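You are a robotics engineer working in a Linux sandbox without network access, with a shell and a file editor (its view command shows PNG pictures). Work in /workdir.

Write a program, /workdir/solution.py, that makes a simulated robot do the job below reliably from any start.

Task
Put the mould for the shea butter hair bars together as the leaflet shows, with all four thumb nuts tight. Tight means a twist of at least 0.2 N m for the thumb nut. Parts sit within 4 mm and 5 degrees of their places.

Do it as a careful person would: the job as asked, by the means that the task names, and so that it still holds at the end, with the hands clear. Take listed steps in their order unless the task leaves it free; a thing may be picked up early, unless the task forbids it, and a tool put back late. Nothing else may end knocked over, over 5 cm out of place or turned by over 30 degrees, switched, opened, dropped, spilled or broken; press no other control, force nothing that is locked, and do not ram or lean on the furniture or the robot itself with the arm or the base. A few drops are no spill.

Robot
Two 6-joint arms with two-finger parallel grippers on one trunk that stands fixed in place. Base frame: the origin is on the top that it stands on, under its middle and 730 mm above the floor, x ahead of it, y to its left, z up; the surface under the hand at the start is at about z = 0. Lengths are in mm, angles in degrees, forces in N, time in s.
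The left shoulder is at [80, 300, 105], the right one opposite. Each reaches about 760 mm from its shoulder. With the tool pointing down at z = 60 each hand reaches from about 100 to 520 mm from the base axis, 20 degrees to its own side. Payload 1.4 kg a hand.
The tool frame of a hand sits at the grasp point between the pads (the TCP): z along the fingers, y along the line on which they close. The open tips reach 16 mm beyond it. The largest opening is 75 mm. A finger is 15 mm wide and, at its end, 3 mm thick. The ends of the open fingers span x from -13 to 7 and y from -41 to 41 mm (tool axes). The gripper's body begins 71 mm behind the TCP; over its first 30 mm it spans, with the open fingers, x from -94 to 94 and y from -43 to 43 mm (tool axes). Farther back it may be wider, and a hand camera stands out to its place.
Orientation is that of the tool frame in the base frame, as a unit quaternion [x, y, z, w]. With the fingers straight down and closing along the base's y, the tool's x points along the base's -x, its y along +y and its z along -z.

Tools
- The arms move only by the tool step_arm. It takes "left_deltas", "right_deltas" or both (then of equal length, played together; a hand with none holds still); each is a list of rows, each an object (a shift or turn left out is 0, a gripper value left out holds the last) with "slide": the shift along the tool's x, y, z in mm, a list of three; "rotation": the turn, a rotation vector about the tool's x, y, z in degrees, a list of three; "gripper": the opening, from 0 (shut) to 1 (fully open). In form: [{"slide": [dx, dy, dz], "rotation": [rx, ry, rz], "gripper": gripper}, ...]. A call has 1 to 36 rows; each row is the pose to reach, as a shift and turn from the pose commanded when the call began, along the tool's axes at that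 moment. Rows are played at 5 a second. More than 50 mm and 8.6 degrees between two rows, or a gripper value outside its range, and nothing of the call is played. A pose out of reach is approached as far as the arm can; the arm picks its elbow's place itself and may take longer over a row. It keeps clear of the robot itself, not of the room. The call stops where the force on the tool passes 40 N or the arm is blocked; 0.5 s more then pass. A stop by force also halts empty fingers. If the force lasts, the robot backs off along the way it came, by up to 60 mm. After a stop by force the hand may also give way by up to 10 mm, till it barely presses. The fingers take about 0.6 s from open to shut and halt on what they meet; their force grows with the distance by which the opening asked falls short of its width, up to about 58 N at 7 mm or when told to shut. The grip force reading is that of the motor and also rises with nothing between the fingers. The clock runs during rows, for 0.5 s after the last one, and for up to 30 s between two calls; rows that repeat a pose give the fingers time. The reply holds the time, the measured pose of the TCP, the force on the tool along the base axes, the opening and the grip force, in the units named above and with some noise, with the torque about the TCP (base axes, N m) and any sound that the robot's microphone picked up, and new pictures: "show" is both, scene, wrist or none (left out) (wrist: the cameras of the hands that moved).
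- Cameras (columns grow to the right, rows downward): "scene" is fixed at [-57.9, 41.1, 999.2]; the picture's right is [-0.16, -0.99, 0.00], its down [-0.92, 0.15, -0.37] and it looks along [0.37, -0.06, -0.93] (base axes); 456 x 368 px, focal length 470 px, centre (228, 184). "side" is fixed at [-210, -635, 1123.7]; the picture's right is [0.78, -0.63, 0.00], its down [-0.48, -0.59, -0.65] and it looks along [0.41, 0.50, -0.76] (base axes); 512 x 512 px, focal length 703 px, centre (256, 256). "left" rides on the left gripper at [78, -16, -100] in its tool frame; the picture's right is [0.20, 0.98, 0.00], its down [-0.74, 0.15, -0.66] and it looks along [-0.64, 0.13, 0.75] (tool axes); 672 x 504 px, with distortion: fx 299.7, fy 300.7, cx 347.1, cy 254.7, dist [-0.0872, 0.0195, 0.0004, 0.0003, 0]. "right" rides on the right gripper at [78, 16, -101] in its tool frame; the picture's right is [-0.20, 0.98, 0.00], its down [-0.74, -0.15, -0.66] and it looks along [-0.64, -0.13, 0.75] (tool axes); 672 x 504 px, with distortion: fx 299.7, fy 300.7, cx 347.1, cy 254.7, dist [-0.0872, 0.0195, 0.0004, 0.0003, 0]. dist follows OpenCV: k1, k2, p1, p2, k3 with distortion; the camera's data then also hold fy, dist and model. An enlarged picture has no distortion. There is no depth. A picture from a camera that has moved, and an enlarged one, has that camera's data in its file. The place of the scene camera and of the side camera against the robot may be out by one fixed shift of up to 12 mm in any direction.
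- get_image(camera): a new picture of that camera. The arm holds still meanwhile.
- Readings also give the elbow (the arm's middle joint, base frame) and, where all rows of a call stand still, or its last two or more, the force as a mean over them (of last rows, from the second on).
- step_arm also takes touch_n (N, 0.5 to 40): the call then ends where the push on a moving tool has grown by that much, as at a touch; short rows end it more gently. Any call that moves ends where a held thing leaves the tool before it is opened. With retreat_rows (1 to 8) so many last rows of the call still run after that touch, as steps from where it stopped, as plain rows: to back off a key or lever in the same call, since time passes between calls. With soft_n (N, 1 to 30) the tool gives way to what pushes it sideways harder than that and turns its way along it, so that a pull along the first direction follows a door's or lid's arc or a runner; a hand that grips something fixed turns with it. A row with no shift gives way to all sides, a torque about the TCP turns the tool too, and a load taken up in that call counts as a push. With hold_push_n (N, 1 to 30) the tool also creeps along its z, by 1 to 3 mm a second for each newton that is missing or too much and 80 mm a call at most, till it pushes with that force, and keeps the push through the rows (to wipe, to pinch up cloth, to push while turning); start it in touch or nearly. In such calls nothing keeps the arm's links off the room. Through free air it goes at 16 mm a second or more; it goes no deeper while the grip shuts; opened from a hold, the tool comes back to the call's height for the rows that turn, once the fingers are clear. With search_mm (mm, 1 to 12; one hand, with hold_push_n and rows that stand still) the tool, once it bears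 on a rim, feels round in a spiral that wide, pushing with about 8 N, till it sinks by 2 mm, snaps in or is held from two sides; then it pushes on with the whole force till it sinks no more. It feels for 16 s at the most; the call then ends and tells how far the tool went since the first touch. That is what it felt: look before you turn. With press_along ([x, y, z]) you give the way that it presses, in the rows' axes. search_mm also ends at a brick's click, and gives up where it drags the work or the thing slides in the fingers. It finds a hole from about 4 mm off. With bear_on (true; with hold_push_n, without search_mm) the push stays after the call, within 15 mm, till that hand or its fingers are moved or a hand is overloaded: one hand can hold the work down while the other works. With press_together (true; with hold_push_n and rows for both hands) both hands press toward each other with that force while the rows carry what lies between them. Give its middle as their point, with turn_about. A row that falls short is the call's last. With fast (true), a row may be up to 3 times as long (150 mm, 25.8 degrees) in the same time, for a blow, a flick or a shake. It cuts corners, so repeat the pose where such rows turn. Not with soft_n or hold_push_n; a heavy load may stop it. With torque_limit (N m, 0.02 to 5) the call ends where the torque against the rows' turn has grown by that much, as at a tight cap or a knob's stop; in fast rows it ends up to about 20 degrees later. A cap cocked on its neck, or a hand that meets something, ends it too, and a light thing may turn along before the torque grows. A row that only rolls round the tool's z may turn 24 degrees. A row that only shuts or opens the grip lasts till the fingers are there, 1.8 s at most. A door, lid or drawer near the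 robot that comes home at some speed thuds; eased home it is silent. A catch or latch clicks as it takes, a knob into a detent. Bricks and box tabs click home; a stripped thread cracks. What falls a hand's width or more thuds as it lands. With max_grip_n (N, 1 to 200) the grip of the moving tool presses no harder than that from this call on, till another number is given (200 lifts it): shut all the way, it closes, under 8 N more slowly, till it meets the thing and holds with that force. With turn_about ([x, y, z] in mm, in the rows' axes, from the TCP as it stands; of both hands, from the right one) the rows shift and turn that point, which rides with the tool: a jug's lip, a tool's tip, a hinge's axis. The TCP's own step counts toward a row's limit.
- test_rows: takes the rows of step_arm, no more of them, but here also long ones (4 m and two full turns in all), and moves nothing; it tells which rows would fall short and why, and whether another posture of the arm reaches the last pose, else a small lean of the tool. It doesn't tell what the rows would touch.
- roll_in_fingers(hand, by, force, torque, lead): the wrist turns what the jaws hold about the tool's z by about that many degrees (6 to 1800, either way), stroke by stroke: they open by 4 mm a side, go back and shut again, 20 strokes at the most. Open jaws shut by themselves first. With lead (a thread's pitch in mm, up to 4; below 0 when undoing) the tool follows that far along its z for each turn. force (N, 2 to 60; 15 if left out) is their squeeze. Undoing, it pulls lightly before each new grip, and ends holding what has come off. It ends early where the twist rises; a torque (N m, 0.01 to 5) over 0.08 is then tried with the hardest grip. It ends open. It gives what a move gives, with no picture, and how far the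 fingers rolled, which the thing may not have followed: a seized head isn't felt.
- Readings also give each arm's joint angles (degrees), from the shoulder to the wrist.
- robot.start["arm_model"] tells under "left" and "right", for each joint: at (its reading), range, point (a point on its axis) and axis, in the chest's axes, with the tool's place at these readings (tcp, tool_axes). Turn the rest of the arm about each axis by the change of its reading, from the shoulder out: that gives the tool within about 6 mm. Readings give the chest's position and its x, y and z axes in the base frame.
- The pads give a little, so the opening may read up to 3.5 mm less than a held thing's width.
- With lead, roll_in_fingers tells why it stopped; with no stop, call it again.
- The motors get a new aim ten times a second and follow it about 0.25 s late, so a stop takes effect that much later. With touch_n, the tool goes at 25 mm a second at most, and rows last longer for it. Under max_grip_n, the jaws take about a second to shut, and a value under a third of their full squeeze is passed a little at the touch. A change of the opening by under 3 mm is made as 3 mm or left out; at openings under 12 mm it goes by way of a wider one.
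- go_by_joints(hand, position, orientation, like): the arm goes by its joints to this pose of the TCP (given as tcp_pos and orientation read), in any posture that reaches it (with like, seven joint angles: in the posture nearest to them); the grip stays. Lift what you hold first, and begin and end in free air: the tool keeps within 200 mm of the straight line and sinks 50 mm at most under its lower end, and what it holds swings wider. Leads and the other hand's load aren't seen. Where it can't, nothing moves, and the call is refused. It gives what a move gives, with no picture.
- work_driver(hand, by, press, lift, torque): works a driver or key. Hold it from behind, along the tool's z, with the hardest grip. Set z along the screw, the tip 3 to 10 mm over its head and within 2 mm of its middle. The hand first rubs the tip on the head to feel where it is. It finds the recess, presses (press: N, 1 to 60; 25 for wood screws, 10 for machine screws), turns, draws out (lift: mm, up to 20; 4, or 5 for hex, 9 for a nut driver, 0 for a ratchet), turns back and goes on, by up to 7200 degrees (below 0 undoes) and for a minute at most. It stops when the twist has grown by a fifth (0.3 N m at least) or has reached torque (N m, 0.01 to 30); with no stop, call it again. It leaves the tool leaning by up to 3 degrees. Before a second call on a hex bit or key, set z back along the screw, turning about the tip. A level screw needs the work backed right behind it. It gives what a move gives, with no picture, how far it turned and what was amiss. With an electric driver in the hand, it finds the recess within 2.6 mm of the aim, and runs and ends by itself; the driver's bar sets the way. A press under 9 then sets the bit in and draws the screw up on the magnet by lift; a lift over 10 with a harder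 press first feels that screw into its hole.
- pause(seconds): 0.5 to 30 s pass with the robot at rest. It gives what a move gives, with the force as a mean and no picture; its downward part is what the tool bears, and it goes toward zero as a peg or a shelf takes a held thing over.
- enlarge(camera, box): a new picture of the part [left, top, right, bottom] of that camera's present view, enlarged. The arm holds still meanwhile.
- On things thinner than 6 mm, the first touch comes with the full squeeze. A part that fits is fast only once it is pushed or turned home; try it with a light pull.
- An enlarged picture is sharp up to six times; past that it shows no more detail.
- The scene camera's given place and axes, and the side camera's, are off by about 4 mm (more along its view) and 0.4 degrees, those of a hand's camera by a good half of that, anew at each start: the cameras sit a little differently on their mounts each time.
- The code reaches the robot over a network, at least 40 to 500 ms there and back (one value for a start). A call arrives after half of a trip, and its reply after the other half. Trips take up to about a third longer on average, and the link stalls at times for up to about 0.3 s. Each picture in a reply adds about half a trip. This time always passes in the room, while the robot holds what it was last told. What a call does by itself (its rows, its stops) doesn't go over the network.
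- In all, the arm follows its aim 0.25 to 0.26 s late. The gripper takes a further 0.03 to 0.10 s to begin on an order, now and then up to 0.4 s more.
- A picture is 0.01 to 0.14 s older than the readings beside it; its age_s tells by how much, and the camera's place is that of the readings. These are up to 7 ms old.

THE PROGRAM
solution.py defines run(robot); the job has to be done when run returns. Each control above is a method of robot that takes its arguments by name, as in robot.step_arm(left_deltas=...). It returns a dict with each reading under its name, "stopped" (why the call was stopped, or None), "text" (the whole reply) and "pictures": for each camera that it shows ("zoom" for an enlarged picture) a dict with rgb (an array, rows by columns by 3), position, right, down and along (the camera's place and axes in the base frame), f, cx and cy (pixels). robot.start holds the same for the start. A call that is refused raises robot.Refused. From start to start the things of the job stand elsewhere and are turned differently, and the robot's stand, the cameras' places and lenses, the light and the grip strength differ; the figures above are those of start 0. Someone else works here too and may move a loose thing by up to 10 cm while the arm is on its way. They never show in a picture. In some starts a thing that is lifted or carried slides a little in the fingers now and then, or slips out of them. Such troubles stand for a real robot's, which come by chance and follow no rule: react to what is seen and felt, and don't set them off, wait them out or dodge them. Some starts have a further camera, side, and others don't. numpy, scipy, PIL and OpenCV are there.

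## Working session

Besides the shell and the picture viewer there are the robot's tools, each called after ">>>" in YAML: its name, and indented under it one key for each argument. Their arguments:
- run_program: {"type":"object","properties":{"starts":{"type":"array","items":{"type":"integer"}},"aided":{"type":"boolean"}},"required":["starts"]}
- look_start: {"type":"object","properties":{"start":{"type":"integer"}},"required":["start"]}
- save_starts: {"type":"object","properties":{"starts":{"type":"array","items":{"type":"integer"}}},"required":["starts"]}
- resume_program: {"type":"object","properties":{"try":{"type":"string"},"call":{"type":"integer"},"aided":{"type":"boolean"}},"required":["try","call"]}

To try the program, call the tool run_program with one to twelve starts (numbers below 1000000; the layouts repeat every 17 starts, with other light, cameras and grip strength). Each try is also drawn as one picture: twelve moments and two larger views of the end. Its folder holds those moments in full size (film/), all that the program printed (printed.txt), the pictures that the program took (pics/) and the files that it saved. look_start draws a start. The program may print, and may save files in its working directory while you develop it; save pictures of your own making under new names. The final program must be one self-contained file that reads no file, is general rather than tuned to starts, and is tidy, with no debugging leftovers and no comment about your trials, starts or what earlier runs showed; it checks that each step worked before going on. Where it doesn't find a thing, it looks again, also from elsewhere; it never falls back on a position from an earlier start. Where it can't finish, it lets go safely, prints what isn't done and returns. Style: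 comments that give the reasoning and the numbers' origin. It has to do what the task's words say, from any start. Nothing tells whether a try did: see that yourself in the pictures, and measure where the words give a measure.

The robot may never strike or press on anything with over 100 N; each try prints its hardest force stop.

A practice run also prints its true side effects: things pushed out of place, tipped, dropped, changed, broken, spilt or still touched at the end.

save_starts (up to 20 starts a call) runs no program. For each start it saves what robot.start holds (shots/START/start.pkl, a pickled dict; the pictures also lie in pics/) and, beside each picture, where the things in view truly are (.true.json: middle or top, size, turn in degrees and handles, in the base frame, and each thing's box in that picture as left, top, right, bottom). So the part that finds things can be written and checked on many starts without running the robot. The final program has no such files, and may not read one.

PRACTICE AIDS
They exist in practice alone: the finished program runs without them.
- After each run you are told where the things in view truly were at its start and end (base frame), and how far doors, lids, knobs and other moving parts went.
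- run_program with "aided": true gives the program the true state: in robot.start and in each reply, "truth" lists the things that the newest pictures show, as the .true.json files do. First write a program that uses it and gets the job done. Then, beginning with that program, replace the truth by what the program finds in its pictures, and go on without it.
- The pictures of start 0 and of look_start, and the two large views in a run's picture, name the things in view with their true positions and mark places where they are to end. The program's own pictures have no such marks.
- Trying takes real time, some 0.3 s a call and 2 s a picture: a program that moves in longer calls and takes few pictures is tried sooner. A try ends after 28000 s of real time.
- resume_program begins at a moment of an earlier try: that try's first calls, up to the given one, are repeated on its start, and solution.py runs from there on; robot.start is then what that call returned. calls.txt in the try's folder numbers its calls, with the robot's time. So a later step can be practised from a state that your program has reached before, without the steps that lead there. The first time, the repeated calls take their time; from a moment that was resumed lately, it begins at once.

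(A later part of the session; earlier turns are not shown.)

```bash
cd /workdir && cat src/g_plan.py src/h_survey.py
```

```text
# ----------------------------------------------------------------------------------------------
# Planning: how a hand can take a part, and by which way it goes.
# ----------------------------------------------------------------------------------------------
CARRY_HEIGHT = 108.0    # 20 mm above a nut that stands on its stud
CARRY_MARGIN = 18.0     # the arm cuts corners by about that much
# Where the fingertips go on a part: along it, and above its underside. On a cross divider they stay on the tab,
# above the long divider, or beside the tab, in the cell between that divider and the wall.
FINGER_PLACES = {"wall": [(x, 25) for x in (0, 20, -20, 45, -45)], "end": [(x, 29) for x in (0, 16, -16)],
                 "long": [(x, 28) for x in (20, -20)], "cross": [(0, 47), (24, 32), (-24, 32)],
                 "bar": [(x, 3) for x in (0, 18, -18, 36, -36)], "nut": [(0, 3)]}


class Grasps:
    """The tool's poses in a part's frame: across its thickness, either way round, upright or leaning along it."""

    def __init__(self, kind):
        size, rows = SHAPES[kind].size, []
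        for yaw, lean, (along, height) in itertools.product(range(0, 360, 20 if kind == "nut" else 180),
                                                            range(-50, 41, 10), FINGER_PLACES[kind]):
            G = flat_pose(0, 0, 0, yaw) @ pose(turn=(0, 180 - lean, 0))
            tips = apply(G, [(x, 0, FINGER_TIP) for x in FINGER[0, 1:3]])
            G = shifted(G, (along - tips[:, 0].mean(), -tips[:, 1].mean(), height - tips[:, 2].min()))
            # A positive lean brings the hand's camera down, from where it judges distances less well.
            cost = (lean / (18 if lean > 0 else 30)) ** 2 + (7 * along / size[0]) ** 2
            rows.append((G, cost, size[2] - height + 8, kind != "nut" or lean == 0))
        # rise: up to where the tips are 8 mm over the part. final: a nut has to be held straight to be turned.
        self.poses, self.costs, self.rises, self.final = [np.array(column) for column in zip(*rows)]


GRASPS = {kind: Grasps(kind) for kind in FINGER_PLACES}


def hull_points(shape):
    """Points at most 20 mm apart on and in the boxes that a thing takes up."""
    return np.vstack([middle + np.array(list(itertools.product(*[np.linspace(-h, h, 2 + int(h / 10)) for h in half])))
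                      for middle, half in shape.room])


class Room:
    """All that one arm has to keep clear of, as boxes."""

    def __init__(self, arm, without=(), loaded=True):
        self.arm, world = arm, arm.world
        boxes = [(pose((0, 0, 500)), (28, 28, 500))]    # the camera's pole
        for other in world.arms:
            boxes.append((pose((*other.kinematics.base, 0)), (36, 100, 8)))    # the plate that it stands on
            if other is not arm:    # it always waits at its own side
                links = other.balls(other.aside(), 0)[0][-LINK_BALLS::2]
                boxes += [(pose(centre), (48, 48, 48)) for centre in [(*other.kinematics.base, 60), *links]]
        boxes += [(thing.pose() @ pose(middle), half) for thing in world.present()
                  if thing not in without and thing is not arm.held for middle, half in thing.shape.room]
        backs = inverse(np.array([T for T, _ in boxes])).astype(np.float32)
        self.turns, self.shifts = backs[:, :3, :3].reshape(-1, 3).T, backs[:, :3, 3].ravel()
        self.halves = np.array([half for _, half in boxes], np.float32).ravel()
        self.load = np.zeros((0, 4))
        if arm.held and loaded:
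            points = apply(arm.held.local, hull_points(arm.held.shape))
            self.load = np.c_[points, np.zeros(len(points))]

    def distances(self, points):
        """From each point to the nearest box."""
        outside = np.maximum(np.abs(points.astype(np.float32) @ self.turns + self.shifts) - self.halves, 0) ** 2
        return np.sqrt((outside[..., 0::3] + outside[..., 1::3] + outside[..., 2::3]).min(-1))

    def clearance(self, q, opening):
        """For each posture, three gaps: from the arm with its load to the boxes, from the hand with its load to
        the arm's own foot, shoulder and upper arm, and down to the table."""
        centres, radii = self.arm.balls(q, opening, self.load)
        hand, points = centres[..., :-LINK_BALLS, None, :], self.arm.kinematics.chain(q)[1]
        foot, shoulder, elbow = points[..., 0, :], points[..., 1, :], points[..., 2, :]
        own = np.stack([foot - 30 * UP, foot] + [shoulder + share * (elbow - shoulder) for share in (0, 0.15, 0.3)], -2)
        # The radii are those within which the robot refuses to move its hand, as test_rows tells them.
        own = np.linalg.norm(hand - own[..., None, :, :], axis=-1) - (52, 52, 53, 34, 30)
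        return ((self.distances(centres) - radii).min(-1), (own.min(-1) - radii[:-LINK_BALLS]).min(-1),
                (centres[..., 2] - radii).min(-1))

    def strain(self, q, opening):
        """What each posture costs: nothing well inside the joints' ranges and far from all things, infinity at them."""
        leeway = self.arm.leeway(q)
        costs, fit = np.full(leeway.shape, np.inf), leeway > 2
        if fit.any():
            things, own, _ = self.clearance(q[fit], opening)
            sums = 6 * ramp(leeway[fit], 9, 2) ** 2 + 6 * ramp(things, 10, 0) ** 2 + 12 * ramp(own, 20, -25) ** 2
            costs[fit] = np.where((things > 0.5) & (own > -25), sums, np.inf)
        return costs

    def costs(self, kind, tools, rise):
        """What each of these tool poses on a part costs, if the hand has to stay straight for rise mm above it."""
        postures = self.arm.posture(np.array([tools, shifted(tools, np.multiply.outer(rise, UP))]))
        postures[:, self.arm.leeway(postures).min(0) <= 2] = np.nan
        reach = np.linalg.norm(tools[..., :2, 3] - self.arm.kinematics.base, axis=-1)    # friction shows more far out
        return self.strain(postures, SHAPES[kind].size[1] + 6).max(0) + (reach / 400) ** 4

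    def column(self, T, opening):
        """Postures above a tool pose, 15 mm apart, up to the height for carrying. They go straight up as far as may
        be: higher up the wrist cannot keep the tool upright, and beside the shoulder the hand has to move outward."""
        arm, postures = self.arm, []
        leans, outs = np.array(list(itertools.product((0, 2, 4, 7, 11), (0, 6, 14, 24, -6, -14)))).T
        while len(postures) < 16:
            outward = unit((T[:3, 3] - (*arm.kinematics.base, 0)) * (1, 1, 0))
            options = np.array([pose(T[:3, 3] + 15 * UP + out * outward, lean * cross(outward, UP)) @ shifted(T, -T[:3, 3])
                                for lean, out in zip(leans, outs)])
            q = arm.posture(options)
            things, own, height = np.nan_to_num(self.clearance(q, opening))
            costs = (np.maximum(4 - arm.leeway(q), 0) ** 2 + np.maximum(12 - own, 0) / 4 + 2 * np.maximum(3 - things, 0)
                     + leans / 8 + np.abs(outs) / 8 * (1 if postures else 4))
            best = np.argmin(costs)
            if arm.leeway(q[best]) < 0:
                break
            T = options[best]
            postures.append(q[best])
            if height[best] > CARRY_HEIGHT:
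                break
        if not postures:
            raise Trouble(f"the {arm.name} arm has no room to rise there")
        return postures

    def way(self, goal, opening):
        """Postures that lead from where the arm is to the goal: straight by the joints, or else with the hand drawn in."""
        arm, ends = self.arm, np.array([self.arm.q, goal])
        wanted = np.minimum(CARRY_MARGIN, np.min(self.clearance(ends, opening), 1) - 1)
        bearings = ends[:, 0] * arm.kinematics.signs[0]
        ways = [[]]
        for radius, height in ((240, 190), (300, 250), (220, 270)):
            first, last = [np.r_[arm.drawn_in(b, radius, height)[:5], q[5]] for b, q in zip(bearings, ends)]
            ways += [[(first + last) / 2], [first], [last], [first, last]]
        best, least_lack = None, 12.0
        for vias in ways:
            path = np.array([ends[0], *vias, goal])
            samples = np.vstack([np.linspace(a, b, 2 + int(np.abs(b - a).max() / 2)) for a, b in zip(path, path[1:])])
            lack = (wanted - np.min(self.clearance(samples, opening), 1)).max()
            if lack < least_lack:
                best, least_lack = list(path[1:]), lack
            if lack <= 0:
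                break
        if best is None:
            raise Trouble(f"the {arm.name} arm has no free way")
        return best

    def opening_for(self, kind, T):
        """An opening that leaves the fingers as much room toward the part as toward its neighbours, 3 to 9 mm a side."""
        narrow = SHAPES[kind].size[1] + 6
        gap_then = np.nan_to_num(self.clearance(self.arm.posture(T), narrow)[0])
        return max(14.0, narrow + float(np.clip(gap_then - 3, 0, 12)))


# ----------------------------------------------------------------------------------------------
# The bench: the things on it, and looking for them.
# ----------------------------------------------------------------------------------------------
TABLE = (-120, -800), (760, 950)                  # the corners of all that the arms could reach
IN_RACK = [0.8, 0.4, 0.2, 1.2, 0.2, 0.4]          # a part's play in its slot
# Bearing and radius of the hands while the fixed cameras look. Behind the robot they hide least; what they do
# hide shows in one of the other stances.
STANCES = [(140, 400), (95, 240), (30, 200)]


class Bench:
    def __init__(self, robot):
        self.robot, self.world = robot, World()
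        self.arms = [Arm(robot, self.world, name) for name in ("left", "right")]
        self.cameras = {name: Frame(self.world, None, camera_pose(picture), [8, 8, 10, 0.45, 0.45, 0.45])
                        for name, picture in robot.start["pictures"].items() if name in ("scene", "side")}
        self.leaflets = [Thing(self.world, "leaflet") for _ in range(2)]    # another job's leaflet stands beside ours
        self.block, self.base = Thing(self.world, "block"), Thing(self.world, "base")
        self.parts = [Thing(self.world, kind) for kind, _ in RACK]
        for part, (_, slot) in zip(self.parts, RACK):
            part.put(self.block, slot, IN_RACK)
        self.parts += [Thing(self.world, kind) for kind in ["wall"] * 2 + ["bar"] * 2 + ["nut"] * 4]
        self.overview = None

    def riders(self, thing):
        return [part for part in self.parts if part.parent is thing]

    def missing(self):
        return [t for t in [self.block, self.base] + self.parts if not t.known and t.parent is None]

    def rise(self, arm):
        """Lifts a hand, with what it holds, to the height for carrying."""
        arm.regain()
        room = Room(arm)
        if room.clearance(arm.q, arm.opening)[2] < CARRY_HEIGHT - 12:
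            arm.go(room.column(arm.tool.pose(), arm.opening))

    def travel(self, arm, goal, opening=None):
        self.rise(arm)
        arm.go(Room(arm).way(goal, max(arm.opening, opening or 0)), opening=opening)

    def withdraw(self, arm, *stance):
        goal = arm.aside(*stance)
        if np.abs(goal - arm.q).max() > 5:
            self.travel(arm, goal)

    def park(self):
        """The first move, made before anything is known: up and inward, which is away from all that stands here."""
        for arm in self.arms:
            arm.regain()
            arm.go([np.r_[arm.drawn_in(arm.q[0] * arm.kinematics.signs[0])[:5], arm.q[5]], arm.aside(STANCES[0][0])])

    def find_missing(self, view, low, high):
        for thing in self.missing():
            find(self.world, view, thing, self.riders(thing), [at_rest(thing.kind)], low, high)
        TRACE("view", self, view, "find")  # DBG

    def survey(self):
        """Looks for all that is not known: with the fixed cameras first, then with each hand's all round its arm."""
        for stance in STANCES:
            for arm in self.arms:
                self.withdraw(arm, *stance)
            for name, camera in self.cameras.items():
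                view = whole_view(self.robot, name, camera)
                if self.overview is None:
                    self.overview = view
                    for leaflet in self.leaflets:
                        find(self.world, view, leaflet, [], [at_rest("leaflet", (LEAFLET_SLOPE, 0, 0))], *TABLE)
                        leaflet.known &= leaflet.pose()[0, 2] < -0.7    # a leaflet faces the robot
                else:
                    measure(self.world, view, self.world.present())
                self.find_missing(view, *TABLE)
                if not self.missing():
                    return
        for arm, other in (self.arms, self.arms[::-1]):
            self.withdraw(other)
            for bearing in math.copysign(1, arm.kinematics.base[1]) * np.arange(-60, 101, 40):
                turned = flat_pose(*arm.kinematics.base, 0, bearing)
                self.travel(arm, arm.posture(turned @ pose((210, 0, 160), (0, 178, 0))))
                view, middle = self.look(arm), apply(turned, (320, 0, 0))[:2]
                self.find_missing(view, middle - 240, middle + 240)
                if not self.missing():
                    return
        raise Trouble("not found: " + ", ".join(t.kind for t in self.missing()))

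    def look(self, arm, things=None):
        """Measures with a hand's camera. If what the hand holds has slid in the fingers, that is taken in."""
        world, view = self.world, arm.view()
        things = things or [t for t in world.present() if t.kind != "leaflet"]
        if arm.held:
            saved, before = world.save(), arm.held.local
            arm.held.loosen([6, 0, 6, 0, 6, 0])
            measure(world, view, [arm.held])
            distance, angle = gap(before, arm.held.local)
            TRACE("say", f"in hand {distance:.1f} mm {angle:.1f} deg, match {arm.held.match:.2f}")  # DBG
            if not arm.held.agrees() or (distance < 2 and angle < 2):
                world.restore(saved)
            arm.held.loosen([0.3, 0.02, 0.3, 0.02, 0.3, 0.02])
        measure(world, view, things)
        TRACE("view", self, view, arm.name)  # DBG
        return view

    def sight(self, arm, thing, things=None):
        """Measures a thing with a hand's camera. If someone has moved it, looks for it: close by, then within
        the 100 mm that it may have gone and as far again as it is long, then all over the bench."""
        view = self.look(arm, things)
        if thing.agrees():
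            return
        loose = thing.parent or thing
        loose.shove(8, 5)
        measure(self.world, view, loose.family())
        if thing.agrees():
            return
        middle = loose.middle()[:2]
        find(self.world, view, loose, self.riders(loose), [at_rest(loose.kind)], middle - 150, middle + 150)
        TRACE("view", self, view, "refind")  # DBG
        raise Trouble(f"the {loose.kind} is not where it was")
```

```bash
cd /workdir && cat src/i_job.py
```

```text
# ----------------------------------------------------------------------------------------------
# The job.
# ----------------------------------------------------------------------------------------------
FLOOR = PLATE[2]
RIM = FLOOR + WALL[2]
# The leaflet's steps with the places on the base. The walls' grooves (at their -y) face inward.
STEPS = {
    "wall": [flat_pose(0, side * STUD_Y, FLOOR, 90 - 90 * side) for side in (1, -1)],
    "end": [flat_pose(side * END_X, 0, FLOOR, -90 * side) for side in (1, -1)],
    "long": [flat_pose(0, 0, FLOOR, 0)],
    "cross": [flat_pose(x, 0, FLOOR, 90) for x in (0, -CELL, CELL)],
    "bar": [flat_pose(side * STUD_X, 0, RIM, 90) for side in (1, -1)],
    "nut": [flat_pose(x, y, RIM + BAR[2], 0) for x in (-STUD_X, STUD_X) for y in (-STUD_Y, STUD_Y)]}
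# The height at which a part meets what guides it, and the turns that leave it the same.
ENTRY = {"wall": STUD_TOP, "end": RIM, "long": RIM, "cross": RIM, "bar": STUD_TOP, "nut": STUD_TOP}
GUIDES = {"end": "wall", "long": "end", "cross": "wall"}
TURNS = {"wall": [0], "end": [0], "long": [0, 180], "cross": [0, 180], "bar": [0, 180], "nut": range(0, 360, 20)}
HOVER = 7.0                # a move ends up to 3 mm low
# The cost of putting a part down and taking it again. An end wall only just stands by itself, a divider does not.
SECOND_GRASP = {"wall": 6, "end": 14, "long": np.inf, "cross": np.inf, "bar": 6, "nut": 6}
# The studs and grooves take a part that is up to 1.4 mm off. Where it does not go in, these aims are tried in turn.
AIMS = [(0, 0), (0, 0), (0, 1.2), (0, -1.2), (1.4, 0), (-1.4, 0)]


def turned(kind, place):
    """All poses of a part that fill this place."""
    return np.array([place @ flat_pose(0, 0, 0, yaw) for yaw in TURNS[kind]])


class Job(Bench):
    def free_places(self, kind):
        taken_places = [part.local[:2, 3] for part in self.riders(self.base) if part.kind == kind]
        return [P for P in STEPS[kind] if all(np.linalg.norm(P[:2, 3] - there) > 15 for there in taken_places)]

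    def seat(self, kind, place):
        """Where a part ends. One that goes into grooves is lined up with them, as their walls have play."""
        guides = [part for part in self.riders(self.base) if part.kind == GUIDES.get(kind)]
        if guides:
            notches = np.vstack([apply(inverse(place) @ guide.local, guide.shape.notches) for guide in guides])
            first, last = sorted(notches[np.abs(notches[:, 1]) < 10], key=lambda notch: notch[0])
            middle, way = (first + last) / 2, last - first
            place = place @ flat_pose(middle[0], middle[1], 0, math.degrees(math.atan2(way[1], way[0])))
        return self.base.pose() @ place

    def plan(self, kind):
        """The part to take next, the arm and grasp for it, and its place; or else a spot on the table from where
        it can be taken better. All parts of the kind are weighed together, so that the last one fits too."""
        parts = [part for part in self.parts if part.kind == kind and part.parent is not self.base]
        places, grasps = self.free_places(kind), GRASPS[kind]
        # Costs by part or place, by arm and by grasp.
        take = np.array([[Room(arm, [part]).costs(kind, part.pose() @ grasps.poses, grasps.rises) + grasps.costs
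                          for arm in self.arms] for part in parts])
        put = np.full((len(places),) + take.shape[1:], np.inf)
        for (j, place), (a, arm) in itertools.product(enumerate(places), enumerate(self.arms)):
            seats = self.base.pose() @ turned(kind, place)
            tools = seats[:, None] @ grasps.poses[grasps.final]
            put[j, a, grasps.final] = Room(arm).costs(kind, tools, ENTRY[kind] + HOVER - place[2, 3]).min(0)
        direct = take[:, None] + put
        twice = take[:, None] + (put + grasps.costs).min((1, 2))[:, None, None] + SECOND_GRASP[kind]
        least = np.minimum(direct, twice).min((2, 3)).clip(0, 999)
        order = min(itertools.permutations(range(len(places))), key=lambda o: least[range(len(o)), o].sum())
        i, j = min(enumerate(order), key=lambda pair: least[pair])
        part, costs, spots = parts[i], np.array([direct[i, j], twice[i, j]]), None
        for margin in (6, 0):
            for way, a, g in np.transpose(np.unravel_index(np.argsort(costs, None), costs.shape))[:np.isfinite(costs).sum()][:60]:
                arm, spot = self.arms[a], None
                if not self.within_reach(arm, part, g, margin):
                    continue
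                if way:
                    spots, onward = self.spots(part, put[j]) if spots is None else (spots, onward)
                    there = onward + Room(arm, [part]).costs(kind, spots @ grasps.poses[g], 20)
                    if not np.isfinite(there).any():
                        continue
                    spot = spots[np.argmin(there)]
                TRACE("say", f"plan {kind} {arm.name} cost {costs[way, a, g]:.1f} spot {way} margin {margin} grasp {grasps.poses[g][:3, 3]} {grasps.poses[g][:3, 2]}")  # DBG
                return part, arm, g, places[j], spot
        raise Trouble(f"no hand can bring the {kind} to its place")

    def within_reach(self, arm, part, g, margin):
        """Near the arm's own foot, asks the robot whether it would go to this grasp and margin mm further in."""
        grasps, room = GRASPS[part.kind], Room(arm, [part])
        T = part.pose() @ grasps.poses[g]
        inward = (*arm.kinematics.base, T[2, 3]) - T[:3, 3]
        if np.linalg.norm(inward) > 220:
            return True
        opening, near = room.opening_for(part.kind, T), shifted(T, grasps.rises[g] * UP)
        low = arm.posture(np.array([near, T, shifted(T, margin * unit(inward)), shifted(near, margin * unit(inward))]))
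        return arm.allowed([*room.column(near, opening)[::-1], *low], opening)

    def spots(self, part, put):
        """Poses for a part on the table, 30 mm from all known things and where the first picture shows it bare,
        and the cost of going on from each, given that of placing it with each arm and grasp."""
        grid = itertools.product(range(130, 460, 30), self.base.middle()[1] + np.arange(-420, 421, 30),
                                 [0] if part.kind == "nut" else range(0, 360, 20))
        poses = np.array([flat_pose(x, y, 0, yaw) for x, y, yaw in grid])
        poses = poses[self.world.random.permutation(len(poses))[:2000]]
        footprints = apply(poses, np.unique(hull_points(part.shape) * (1, 1, 0), axis=0))
        seen = apply(inverse(self.overview.camera.pose()), footprints)
        edges, shrink = self.overview.maps([], 8)
        busy = look_up((edges.max(0)[None], shrink), 0, self.overview.project(seen)).max(1)
        bare = self.overview.shows(seen, 10).all(1) & (busy < 0.15)
        poses = poses[bare & (Room(self.arms[0], [part]).distances(footprints).min(1) > 30)][:150]
        grasps, onward = GRASPS[part.kind], np.full(len(poses), np.inf)
        for arm, costs in zip(self.arms, put + grasps.costs):
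            for g in np.argsort(costs)[:10]:
                take = Room(arm, [part]).costs(part.kind, poses @ grasps.poses[g], grasps.rises[g])
                onward = np.minimum(onward, take + costs[g])
        return poses, onward

    def steer(self, arm, point, shift, yaw):
        """Shifts a point that rides with the hand a little, level, and turns it. The wrist's joints do it finest."""
        J = arm.kinematics.jacobian(arm.q, point)[[0, 1, 5], 3:] * np.c_[[1, 1, 2]]
        arm.nudge(np.r_[0, 0, 0, np.linalg.solve(J.T @ J + 0.02 * np.eye(3), J.T @ (*shift[:2], 2 * yaw))])

    def descend(self, arm, T, opening):
        """From the height for carrying straight down to a tool pose."""
        above = [q for q in Room(arm).column(T, opening) if arm.tool_at(q)[2, 3] < arm.tool.pose()[2, 3] - 10]
        goal = arm.posture(T)
        if arm.leeway(goal) < 0.5:
            raise Trouble(f"out of the {arm.name} arm's reach")
        arm.go([*above[::-1], goal], 20)

    def pick(self, arm, part, g):
        kind = part.kind
        grasp, rise = GRASPS[kind].poses[g], GRASPS[kind].rises[g] * UP
        opening = Room(arm, [part]).opening_for(kind, part.pose() @ grasp)
        slack = (opening - part.shape.size[1]) / 2
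        self.travel(arm, Room(arm).column(shifted(part.pose() @ grasp, rise), opening)[-1], opening)
        self.sight(arm, part)
        for _ in range(4):
            self.descend(arm, shifted(part.pose() @ grasp, rise), opening)
            self.sight(arm, part)
            miss = inverse(shifted(part.pose() @ grasp, rise)) @ arm.tool.pose()
            TRACE("say", f"near {miss[:3, 3]} {turn_of(miss)}")  # DBG
            if abs(miss[1, 3]) < max(slack - 1.5, 2) and np.linalg.norm(miss[:3, 3]) < 6:
                break
        arm.straight(part.pose() @ grasp, 8)
        for _ in range(3):
            self.sight(arm, part)
            goal, tool = part.pose() @ grasp, arm.tool.pose()
            miss, turn = goal[:3, 3] - tool[:3, 3], turn_of(goal @ inverse(tool))
            TRACE("say", f"at grasp {miss} {turn}")  # DBG
            if miss[2] < -5:
                raise Trouble(f"the fingers did not get down beside the {kind}")
            if abs(miss @ tool[:3, 1]) < 1.3 and np.linalg.norm(miss[:2]) < 2.5 and abs(turn[2]) < 1.5:
                break
            self.steer(arm, tool[:3, 3], miss, turn[2])
        local = inverse(arm.tool.pose()) @ part.pose()
        arm.grip(0)
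        if not max(0.8, part.shape.size[1] - 4) < arm.opening < part.shape.size[1] + 2:    # the pads give by up to 3.5
            width = arm.opening
            arm.grip(opening)
            raise Trouble(f"the fingers shut to {width:.1f} mm on the {kind}")
        # The jaws have squared the part and brought it to their middle.
        across = np.array([0, 1.0 if kind == "nut" else np.sign(local[1, 1]), 0])
        upward = unit(local[:3, 2] * (1, 0, 1))
        local[:3, :3], local[1, 3] = np.c_[cross(across, upward), across, upward], 0
        if part.parent:
            part.parent.shove(1, 0.5)
        part.put(arm.tool, local, [0.7, 0.25, 0.7, 0.25, 0.7, 0.25])
        arm.held = part
        arm.straight(shifted(arm.tool.pose(), 16 * UP), 6, free=False)

    def bring(self, arm, poses, rise):
        """Carries the held part to above the best of these poses, and returns that one's number."""
        self.rise(arm)
        tools = np.array(poses) @ inverse(arm.held.local)
        costs = Room(arm, loaded=False).costs(arm.held.kind, tools, rise).clip(0, 99) - arm.leeway(arm.posture(tools)) / 100
        best = int(np.argmin(costs))
        entry = shifted(poses[best], (rise - HOVER) * UP) @ inverse(arm.held.local)
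        self.travel(arm, Room(arm).column(entry, arm.opening)[-1])
        return best

    def let_go(self, arm):
        """Opens the fingers and lifts them clear of the part."""
        part, arm.held = arm.held, None
        arm.grip(Room(arm, [part]).opening_for(part.kind, arm.tool.pose()))
        arm.go(Room(arm).column(arm.tool.pose(), arm.opening)[:2], 10, free=False)

    def set_down(self, arm, spot):
        part = arm.held
        self.bring(arm, [spot], 20)
        self.look(arm)
        self.descend(arm, shifted(spot, 12 * UP) @ inverse(part.local), arm.opening)
        self.look(arm)
        arm.straight(shifted(spot, -1.5 * UP) @ inverse(part.local), 5, free=False)
        part.lie(flat_pose(*part.pose()[:2, 3], 0, yaw_of(part.pose())), 2, 2)
        self.let_go(arm)
        self.sight(arm, part)

    def check(self, arm):
        """Measures the held part against the mould."""
        self.sight(arm, self.base, self.base.family() + [arm.held])
        if not arm.held.agrees():
            raise Trouble(f"the {arm.held.kind} does not show in the hand")

    def shoulder(self, arm, q, T):
        """The turn of the joints by which the shoulder alone lifts a part by 1 mm, and the shift that goes with it.
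        With the other joints stuck in their friction, that is the straightest short move the arm can make."""
        shift = arm.kinematics.jacobian(q, T[:3, 3])[:3, 1]
        return np.eye(6)[1] / shift[2], shift / shift[2]

    def line_up(self, arm, place, aim):
        """Brings the held part to where the shoulder alone will lower it into its guides."""
        part, half = arm.held, arm.held.shape.size[0] / 2
        for _ in range(9):
            goal = shifted(self.seat(part.kind, place), (ENTRY[part.kind] - place[2, 3]) * UP) @ pose((*aim, 0))
            T, q = part.pose(), arm.posture(goal @ inverse(part.local))
            height = T[2, 3] - goal[2, 3]
            lift, shift = self.shoulder(arm, arm.q, T)
            landing = arm.tool_at(arm.q - height * lift) @ part.local
            miss, turn = goal[:3, 3] - landing[:3, 3], turn_of(goal @ inverse(landing))
            yaw = 0 if part.kind == "nut" else turn[2]
            worst = np.linalg.norm(miss[:2]) + half * abs(math.radians(yaw))
            TRACE("say", f"line up {miss} {turn} height {height:.1f} worst {worst:.2f} leeway {arm.leeway(q):.1f}")  # DBG
            if worst > 5 or not 2.5 < height < 12 or np.linalg.norm(turn[:2]) > 2:
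                if arm.leeway(q) < -1:
                    raise Trouble(f"the {part.kind} cannot be held straight over its place")
                arm.go([q + HOVER * self.shoulder(arm, q, goal)[0]], 12)
            elif worst > 0.75:
                self.steer(arm, T[:3, 3], miss, yaw)
            else:
                return
            self.check(arm)

    def height_of(self, part):
        """Of the highest point of a part's underside over the base."""
        T = inverse(self.base.pose()) @ part.pose()
        return T[2, 3] + abs(T[2, 0]) * part.shape.size[0] / 2

    def insert(self, arm, place):
        part, kind = arm.held, arm.held.kind
        options = turned(kind, place)
        place = options[self.bring(arm, self.base.pose() @ options, ENTRY[kind] - place[2, 3] + HOVER)]
        self.check(arm)
        for aim in AIMS:
            self.line_up(arm, place, aim)
            lift = self.shoulder(arm, arm.q, part.pose())[0]
            arm.go([arm.q - (self.height_of(part) - ENTRY[kind] + 6) * lift], 4, free=False)
            self.base.shove(0.3, 0.15)
            self.check(arm)
            TRACE("say", f"dipped {self.height_of(part) - ENTRY[kind]:.1f} {(inverse(self.seat(kind, place)) @ part.pose())[:3, 3]}")  # DBG
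            if kind == "nut":
                return self.screw(arm, place)
            if self.height_of(part) < ENTRY[kind] - 3:
                break
            arm.go([arm.q + HOVER * lift], 5, free=False)
            self.check(arm)
        else:
            raise Trouble(f"the {kind} does not go in")
        for press in (1, 3, 6):
            arm.straight(shifted(self.seat(kind, place), -press * UP) @ inverse(part.local), 7, free=False)
            self.base.shove(1, 0.5)
            self.check(arm)
            TRACE("say", f"lowered {(inverse(self.seat(kind, place)) @ part.pose())[:3, 3]} {self.height_of(part) - place[2, 3]:.1f}")  # DBG
            if self.height_of(part) < place[2, 3] + 2.5:
                break
        part.put(self.base, inverse(self.base.pose()) @ self.seat(kind, place), [0.7, 0.6, 2, 0.7, 1, 0.4])
        self.let_go(arm)
        self.base.shove(1, 0.5)
        self.sight(arm, self.base, self.base.family())
        miss = inverse(place) @ part.local
        TRACE("say", f"placed {miss[:3, 3]} {turn_of(miss)} match {part.match:.2f}")  # DBG
        if not part.agrees() or gap(place, part.local)[0] > 3:
            raise Trouble(f"the {kind} does not sit in its place")
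        part.put(self.base, place @ flat_pose(*miss[:2, 3], 0, yaw_of(miss)), [0.4, 0.3, 0.1, 0.3, 0.05, 0.2])

    def screw(self, arm, place):
        raise SystemExit

    def step(self, kind):
        if self.missing():
            self.survey()
        part, arm, grasp, place, spot = self.plan(kind)
        self.withdraw(self.arms[arm is self.arms[0]])
        self.pick(arm, part, grasp)
        if spot is None:
            self.insert(arm, place)
        else:
            self.set_down(arm, spot)

    def assemble(self):
        for kind in STEPS:
            troubles = 0
            while self.free_places(kind):
                TRACE("checkpoint", self, kind)  # DBG
                try:
                    self.step(kind)
                except Trouble as trouble:
                    print(trouble)
                    TRACE("say", f"TROUBLE {trouble}")  # DBG
                    troubles += 1
                    if troubles > 3 or any(arm.held for arm in self.arms):
                        raise
```

```bash
cd /workdir && cut -c1-190 runs/012_start6/log.txt | head -150
```

```text
   4   17.9 CHECKPOINT wall
  10   24.5   view find le154/98/80 bl130/87/95 ba161/94/100 cr21/95/0 cr21/92/0 cr21/78/0 en26/82/2 en27/91/1 lo34/46/0 wa47/97/100 wa104/97/99 ba62/100/99 ba64/97/100 nu30/100/99 nu30/100/
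  10   24.5 plan wall left cost 2.4 spot 0 margin 6 grasp [-23.3   0.   42. ] [ 0.2  0.  -1. ]
  13   46.9   view left wa88/96/100 ba71/100/100 ba45/100/100
  15   50.8   view left wa87/96/100 ba109/99/100 ba40/100/100
  15   50.8 near [ 2.6 -0.3  1. ] [ 0.6 -0.9 -0.4]
  17   54.1   view left wa92/97/100 ba121/100/100 ba33/99/100
  17   54.1 at grasp [-1.2  1.6 -0.6] [-0.1  0.4  0.5]
  19   57.7   view left wa90/97/100 ba121/99/100 ba31/100/100
  19   57.7 at grasp [-0.2 -0.1 -0.6] [-0.7  0.1 -0.3]
  24   70.7 in hand 4.7 mm 3.4 deg, match 0.96
  24   70.7   view left ba66/22/100 wa67/95/98
  24   70.7 line up [16.1 -9.8  0. ] [-4.4  0.6 -0.3] height 38.4 worst 19.35 leeway 7.3
  26   74.2 in hand 0.1 mm 0.0 deg, match 0.95
  26   74.2   view left ba70/89/100 wa67/95/97
  26   74.2 line up [-5.6 -2.9 -0. ] [-0.5  0.8 -0.7] height 4.9 worst 7.73 leeway 7.2
  28   77.0 in hand 0.0 mm 0.0 deg, match 0.96
  28   77.0   view left ba69/86/100 wa67/95/99
  28   77.0 line up [ 0.9 -0.6 -0. ] [-0.5  0.2  0. ] height 4.5 worst 1.13 leeway 7.2
  30   80.7 in hand 0.0 mm 0.0 deg, match 0.96
  30   80.7   view left ba69/89/100 wa67/95/97
  30   80.7 line up [ 0.8 -1.1 -0. ] [-0.6  0.2 -0.1] height 4.6 worst 1.50 leeway 7.1
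  32   84.4 in hand 0.0 mm 0.0 deg, match 0.95
  32   84.4   view left ba69/92/100 wa67/95/98
  32   84.4 line up [ 0.8 -1.1 -0. ] [-0.6  0.3  0.1] height 4.8 worst 1.44 leeway 7.2
  34   88.2 in hand 0.0 mm 0.0 deg, match 0.95
  34   88.2   view left ba69/90/100 wa67/94/99
  34   88.2 line up [ 2.7 -1.  -0. ] [-0.7 -0.  -0. ] height 4.6 worst 2.96 leeway 7.0
  36   91.8 in hand 0.0 mm 0.0 deg, match 0.95
  36   91.8   view left ba69/91/100 wa67/95/99
  36   91.8 line up [ 0.7 -1.3 -0. ] [-0.8  0.4 -0.1] height 5.3 worst 1.69 leeway 7.2
  38   95.5 in hand 0.0 mm 0.0 deg, match 0.96
  38   95.5   view left ba69/86/100 wa67/95/99
  38   95.5 line up [ 0.5 -0.4 -0. ] [-0.8  0.5 -0. ] height 5.6 worst 0.69 leeway 7.2
  40   98.6 in hand 0.4 mm 0.5 deg, match 0.96
  40   98.6   view left ba69/87/100 wa67/95/100
  40   98.6 dipped 4.8 [ 0.4  0.6 71.6]
  42  101.5 in hand 0.2 mm 0.2 deg, match 0.96
  42  101.5   view left ba69/86/91 wa67/95/100
  42  101.5 line up [-0.6 -0.2 -0. ] [-0.2  0.4 -0.1] height 5.0 worst 0.77 leeway 6.8
  44  105.1 in hand 0.1 mm 0.1 deg, match 0.95
  44  105.1   view left ba69/86/100 wa67/94/100
  44  105.1 line up [ 0.1 -0.6 -0. ] [-0.2  0.1 -0. ] height 5.5 worst 0.63 leeway 6.8
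  46  108.2 in hand 0.1 mm 0.0 deg, match 0.95
  46  108.2   view left ba69/93/100 wa67/95/99
  46  108.2 dipped 5.4 [ 0.  -0.  71.9]
  48  111.1 in hand 0.0 mm 0.0 deg, match 0.95
  48  111.1   view left ba70/87/96 wa67/95/100
  48  111.1 line up [ 0.6  0.3 -0. ] [-0.1  0.1 -0.2] height 7.0 worst 0.95 leeway 6.4
  50  114.8 in hand 0.0 mm 0.0 deg, match 0.95
  50  114.8   view left ba69/91/100 wa67/94/100
  50  114.8 line up [ 1.4 -1.  -0. ] [-0.5  0.1 -0.3] height 6.9 worst 2.15 leeway 6.4
  52  118.5 in hand 0.0 mm 0.0 deg, match 0.95
  52  118.5   view left ba69/88/96 wa67/94/100
  52  118.5 line up [ 0.7 -1.2 -0. ] [-0.6  0.1 -0.3] height 7.2 worst 1.95 leeway 6.5
  54  122.2 in hand 0.0 mm 0.0 deg, match 0.95
  54  122.2   view left ba69/92/100 wa67/94/100
  54  122.2 line up [ 1.6 -1.4 -0. ] [-0.8  0.  -0. ] height 7.0 worst 2.18 leeway 6.4
  56  125.9 in hand 0.0 mm 0.0 deg, match 0.95
  56  125.9   view left ba69/93/96 wa67/94/100
  56  125.9 line up [ 0.8 -0.8 -0. ] [-0.7  0.3 -0. ] height 7.3 worst 1.17 leeway 6.5
  58  129.6 in hand 0.0 mm 0.0 deg, match 0.95
  58  129.6   view left ba70/89/96 wa67/94/100
  58  129.6 line up [ 0.9 -0.1 -0. ] [-0.8  0.4 -0.2] height 7.3 worst 1.23 leeway 6.3
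  60  133.3 in hand 0.0 mm 0.0 deg, match 0.95
  60  133.3   view left ba70/85/92 wa67/94/100
  60  133.3 line up [ 0.4 -0.6 -0. ] [-0.8  0.5 -0.3] height 7.2 worst 1.21 leeway 6.4
  62  137.0 in hand 0.0 mm 0.0 deg, match 0.96
  62  137.0   view left ba70/83/94 wa68/95/100
  62  137.0 line up [-0.1 -1.2 -0. ] [-0.8  0.4  0. ] height 7.5 worst 1.26 leeway 6.5
  64  140.7 in hand 0.0 mm 0.0 deg, match 0.95
  64  140.7   view left ba69/90/100 wa68/95/100
  64  140.7 line up [ 1.2 -1.4 -0. ] [-0.7  0.1  0.1] height 7.9 worst 2.06 leeway 6.5
  66  144.5 in hand 0.0 mm 0.0 deg, match 0.95
  66  144.5   view left ba69/93/100 wa68/94/100
  68  148.0 in hand 0.4 mm 0.4 deg, match 0.94
  68  148.0   view left ba70/88/100 wa68/94/100
  68  148.0 dipped 6.3 [-1.3 -1.3 73.2]
  70  150.9 in hand 0.1 mm 0.1 deg, match 0.94
  70  150.9   view left ba69/82/100 wa67/94/100
  70  150.9 line up [-0.1 -1.9 -0. ] [-0.5 -0.3  0. ] height 7.1 worst 1.93 leeway 6.6
  72  154.7 in hand 0.0 mm 0.0 deg, match 0.95
  72  154.7   view left ba69/86/100 wa67/94/100
  72  154.7 line up [ 1.  -1.6 -0. ] [-0.5 -0.7 -0.2] height 7.3 worst 2.25 leeway 6.7
  74  158.4 in hand 0.1 mm 0.1 deg, match 0.94
  74  158.4   view left ba69/84/100 wa67/94/100
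  74  158.4 line up [-0.6 -0.3 -0. ] [-0.2 -0.5  0.1] height 7.8 worst 0.75 leeway 6.7
  76  161.7 in hand 0.5 mm 0.5 deg, match 0.95
  76  161.7   view left ba69/89/100 wa67/95/100
  76  161.7 dipped 7.1 [ 0.4  0.2 74. ]
  78  164.6 in hand 0.2 mm 0.1 deg, match 0.95
  78  164.6   view left ba69/93/100 wa67/95/100
  78  164.6 line up [-0.1 -1.3 -0. ] [-0.6 -0.4  0.1] height 7.2 worst 1.53 leeway 6.9
  80  168.3 in hand 0.1 mm 0.1 deg, match 0.94
  80  168.3   view left ba69/94/100 wa67/94/100
  80  168.3 line up [ 1.1 -2.5 -0. ] [-0.8 -0.9 -0.3] height 7.5 worst 3.22 leeway 7.0
  82  171.9 in hand 0.0 mm 0.0 deg, match 0.95
  82  171.9   view left ba69/88/100 wa67/94/100
  82  171.9 line up [ 0.9 -1.6 -0. ] [-0.6 -0.8 -0.1] height 7.8 worst 1.91 leeway 7.1
  84  175.7 in hand 0.0 mm 0.0 deg, match 0.94
  84  175.7   view left ba69/92/100 wa67/94/100
  84  175.7 line up [ 1.1 -2.  -0. ] [-0.7 -0.9 -0. ] height 8.4 worst 2.31 leeway 7.2
  86  179.4 in hand 0.0 mm 0.0 deg, match 0.95
  86  179.4   view left ba69/92/100 wa67/94/100
  86  179.4 line up [ 0.9 -1.9 -0. ] [-0.8 -0.9  0. ] height 8.8 worst 2.11 leeway 7.3
  88  183.1 in hand 0.0 mm 0.0 deg, match 0.95
  88  183.1   view left ba69/89/100 wa67/94/100
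  88  183.1 line up [ 1.  -2.2 -0. ] [-0.9 -1.  -0. ] height 9.1 worst 2.44 leeway 7.4
  90  186.8 in hand 0.1 mm 0.1 deg, match 0.95
  90  186.8   view left ba69/90/100 wa67/94/100
  90  186.8 line up [ 1.8 -1.8 -0. ] [-0.7 -1.2 -0. ] height 10.0 worst 2.63 leeway 7.4
  92  190.5 in hand 0.1 mm 0.0 deg, match 0.95
  92  190.5   view left ba69/93/100 wa67/94/100
  92  190.5 line up [ 0.7 -0.9 -0. ] [-0.7 -1.  -0. ] height 10.3 worst 1.20 leeway 7.5
  94  194.2 in hand 0.1 mm 0.1 deg, match 0.94
  94  194.2   view left ba69/93/100 wa67/94/100
  94  194.2 line up [-0.1 -0.4 -0. ] [-0.6 -1.  -0.1] height 10.8 worst 0.51 leeway 7.6
  96  197.7 in hand 0.4 mm 0.5 deg, match 0.95
  96  197.7   view left ba68/93/100 wa69/94/100
  96  197.7 dipped 9.6 [ 1.7  1.  76.4]
  98  200.6 in hand 0.1 mm 0.1 deg, match 0.95
  98  200.6   view left ba69/85/100 wa69/95/100
  98  200.6 line up [-0.3  2.6 -0. ] [-1.  -1.  -0.1] height 9.4 worst 2.75 leeway 8.4
 100  204.2 in hand 0.1 mm 0.0 deg, match 0.94
 100  204.2   view left ba68/91/100 wa70/91/100
 100  204.2 line up [-0.4  2.5 -0. ] [-1.2 -0.9  0.1] height 9.0 worst 2.71 leeway 8.4
 102  207.9 in hand 0.0 mm 0.0 deg, match 0.92
 102  207.9   view left ba69/92/100 wa70/94/100
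 102  207.9 line up [-0.4  2.1 -0. ] [-1.3 -0.9 -0. ] height 9.4 worst 2.18 leeway 8.5
 104  211.7 in hand 0.0 mm 0.0 deg, match 0.95
 104  211.7   view left ba69/89/100 wa70/94/100
 104  211.7 line up [-1.2  1.1 -0. ] [-1.4 -1.   0. ] height 9.9 worst 1.74 leeway 8.7
 106  215.4 in hand 0.0 mm 0.0 deg, match 0.92
 106  215.4   view left ba69/86/100 wa70/91/100
 106  215.4 line up [ 0.6  1.  -0. ] [-1.4 -1.3 -0. ] height 9.8 worst 1.13 leeway 8.6
 108  219.2 in hand 0.0 mm 0.0 deg, match 0.94
 108  219.2   view left ba66/93/100 wa69/94/100
 108  219.2 line up [-0.2  0.6 -0. ] [-1.5 -1.2  0.1] height 10.1 worst 0.82 leeway 8.6
 110  222.8 in hand 0.0 mm 0.0 deg, match 0.94
 110  222.8   view left ba66/90/100 wa69/94/100
 110  222.8 line up [-0.2  0.3 -0. ] [-1.5 -1.2  0. ] height 10.5 worst 0.43 leeway 8.7
 112  226.3 in hand 0.2 mm 0.3 deg, match 0.95
 112  226.3   view left ba67/91/100 wa69/94/100
 112  226.3 dipped 10.5 [-0.2  0.7 76.8]
 114  229.2 in hand 0.1 mm 0.1 deg, match 0.95
 114  229.2   view left ba67/90/100 wa68/94/100
 114  229.2 TROUBLE the wall does not go in
 114  229.2 Traceback (most recent call last):
  File "solution.py", line 212, in dev_run
    try: body(Rec(robot))
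```

```bash
cd /workdir && cat mont.py show.py | head -60; ls runs/012_start6 | head -100 | tr '\n' ' '
```

```text
import sys
from PIL import Image
def mont(files,out,cols=3,scale=1.0):
    ims=[Image.open(f).convert('RGB') if isinstance(f,str) else Image.fromarray(f) for f in files]
    ims=[i.resize((int(i.width*scale),int(i.height*scale)),Image.LANCZOS) for i in ims]
    W=max(i.width for i in ims);H=max(i.height for i in ims)
    rows=(len(ims)+cols-1)//cols
    m=Image.new('RGB',(W*cols,H*rows))
    for j,im in enumerate(ims): m.paste(im,((j%cols)*W,(j//cols)*H))
    m.save(out)
if __name__=='__main__':
    mont(sys.argv[4:],sys.argv[1],int(sys.argv[2]),float(sys.argv[3]))
import pickle,sys,glob
from mont import mont
import cv2,numpy as np
L=pickle.load(open(glob.glob(f'runs/{sys.argv[1]}*/log.pkl')[0],'rb'))
P=[x for x in L if 'pic' in x]
if len(sys.argv)==2:
    print([(i,x['tag'],x['cam'][0]+('z' if x['box'] else '')) for i,x in enumerate(P)])
else:
    ims=[]
    for i in sys.argv[5:]:
        im=P[int(i)]['pic']['rgb'].copy(); cv2.putText(im,i+' '+P[int(i)]['tag'],(5,20),0,0.6,(255,255,255),1); ims.append(im)
    mont(ims,sys.argv[2],int(sys.argv[3]),float(sys.argv[4]))
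calls.txt ck0004.pkl film film.png log.pkl log.txt o0010.jpg o0013.jpg o0015.jpg o0017.jpg o0019.jpg o0024.jpg o0026.jpg o0028.jpg o0030.jpg o0032.jpg o0034.jpg o0036.jpg o0038.jpg o0040.jpg o0042.jpg o0044.jpg o0046.jpg o0048.jpg o0050.jpg o0052.jpg o0054.jpg o0056.jpg o0058.jpg o0060.jpg o0062.jpg o0064.jpg o0066.jpg o0068.jpg o0070.jpg o0072.jpg o0074.jpg o0076.jpg o0078.jpg o0080.jpg o0082.jpg o0084.jpg o0086.jpg o0088.jpg o0090.jpg o0092.jpg o0094.jpg o0096.jpg o0098.jpg o0100.jpg o0102.jpg o0104.jpg o0106.jpg o0108.jpg o0110.jpg o0112.jpg o0114.jpg pics printed.txt solution.py 
```

```bash
cd /workdir && python3 mont.py v/a.png 2 1.0 runs/012_start6/o0024.jpg runs/012_start6/o0038.jpg runs/012_start6/o0040.jpg runs/012_start6/o0112.jpg
```

```text
(no output)
```

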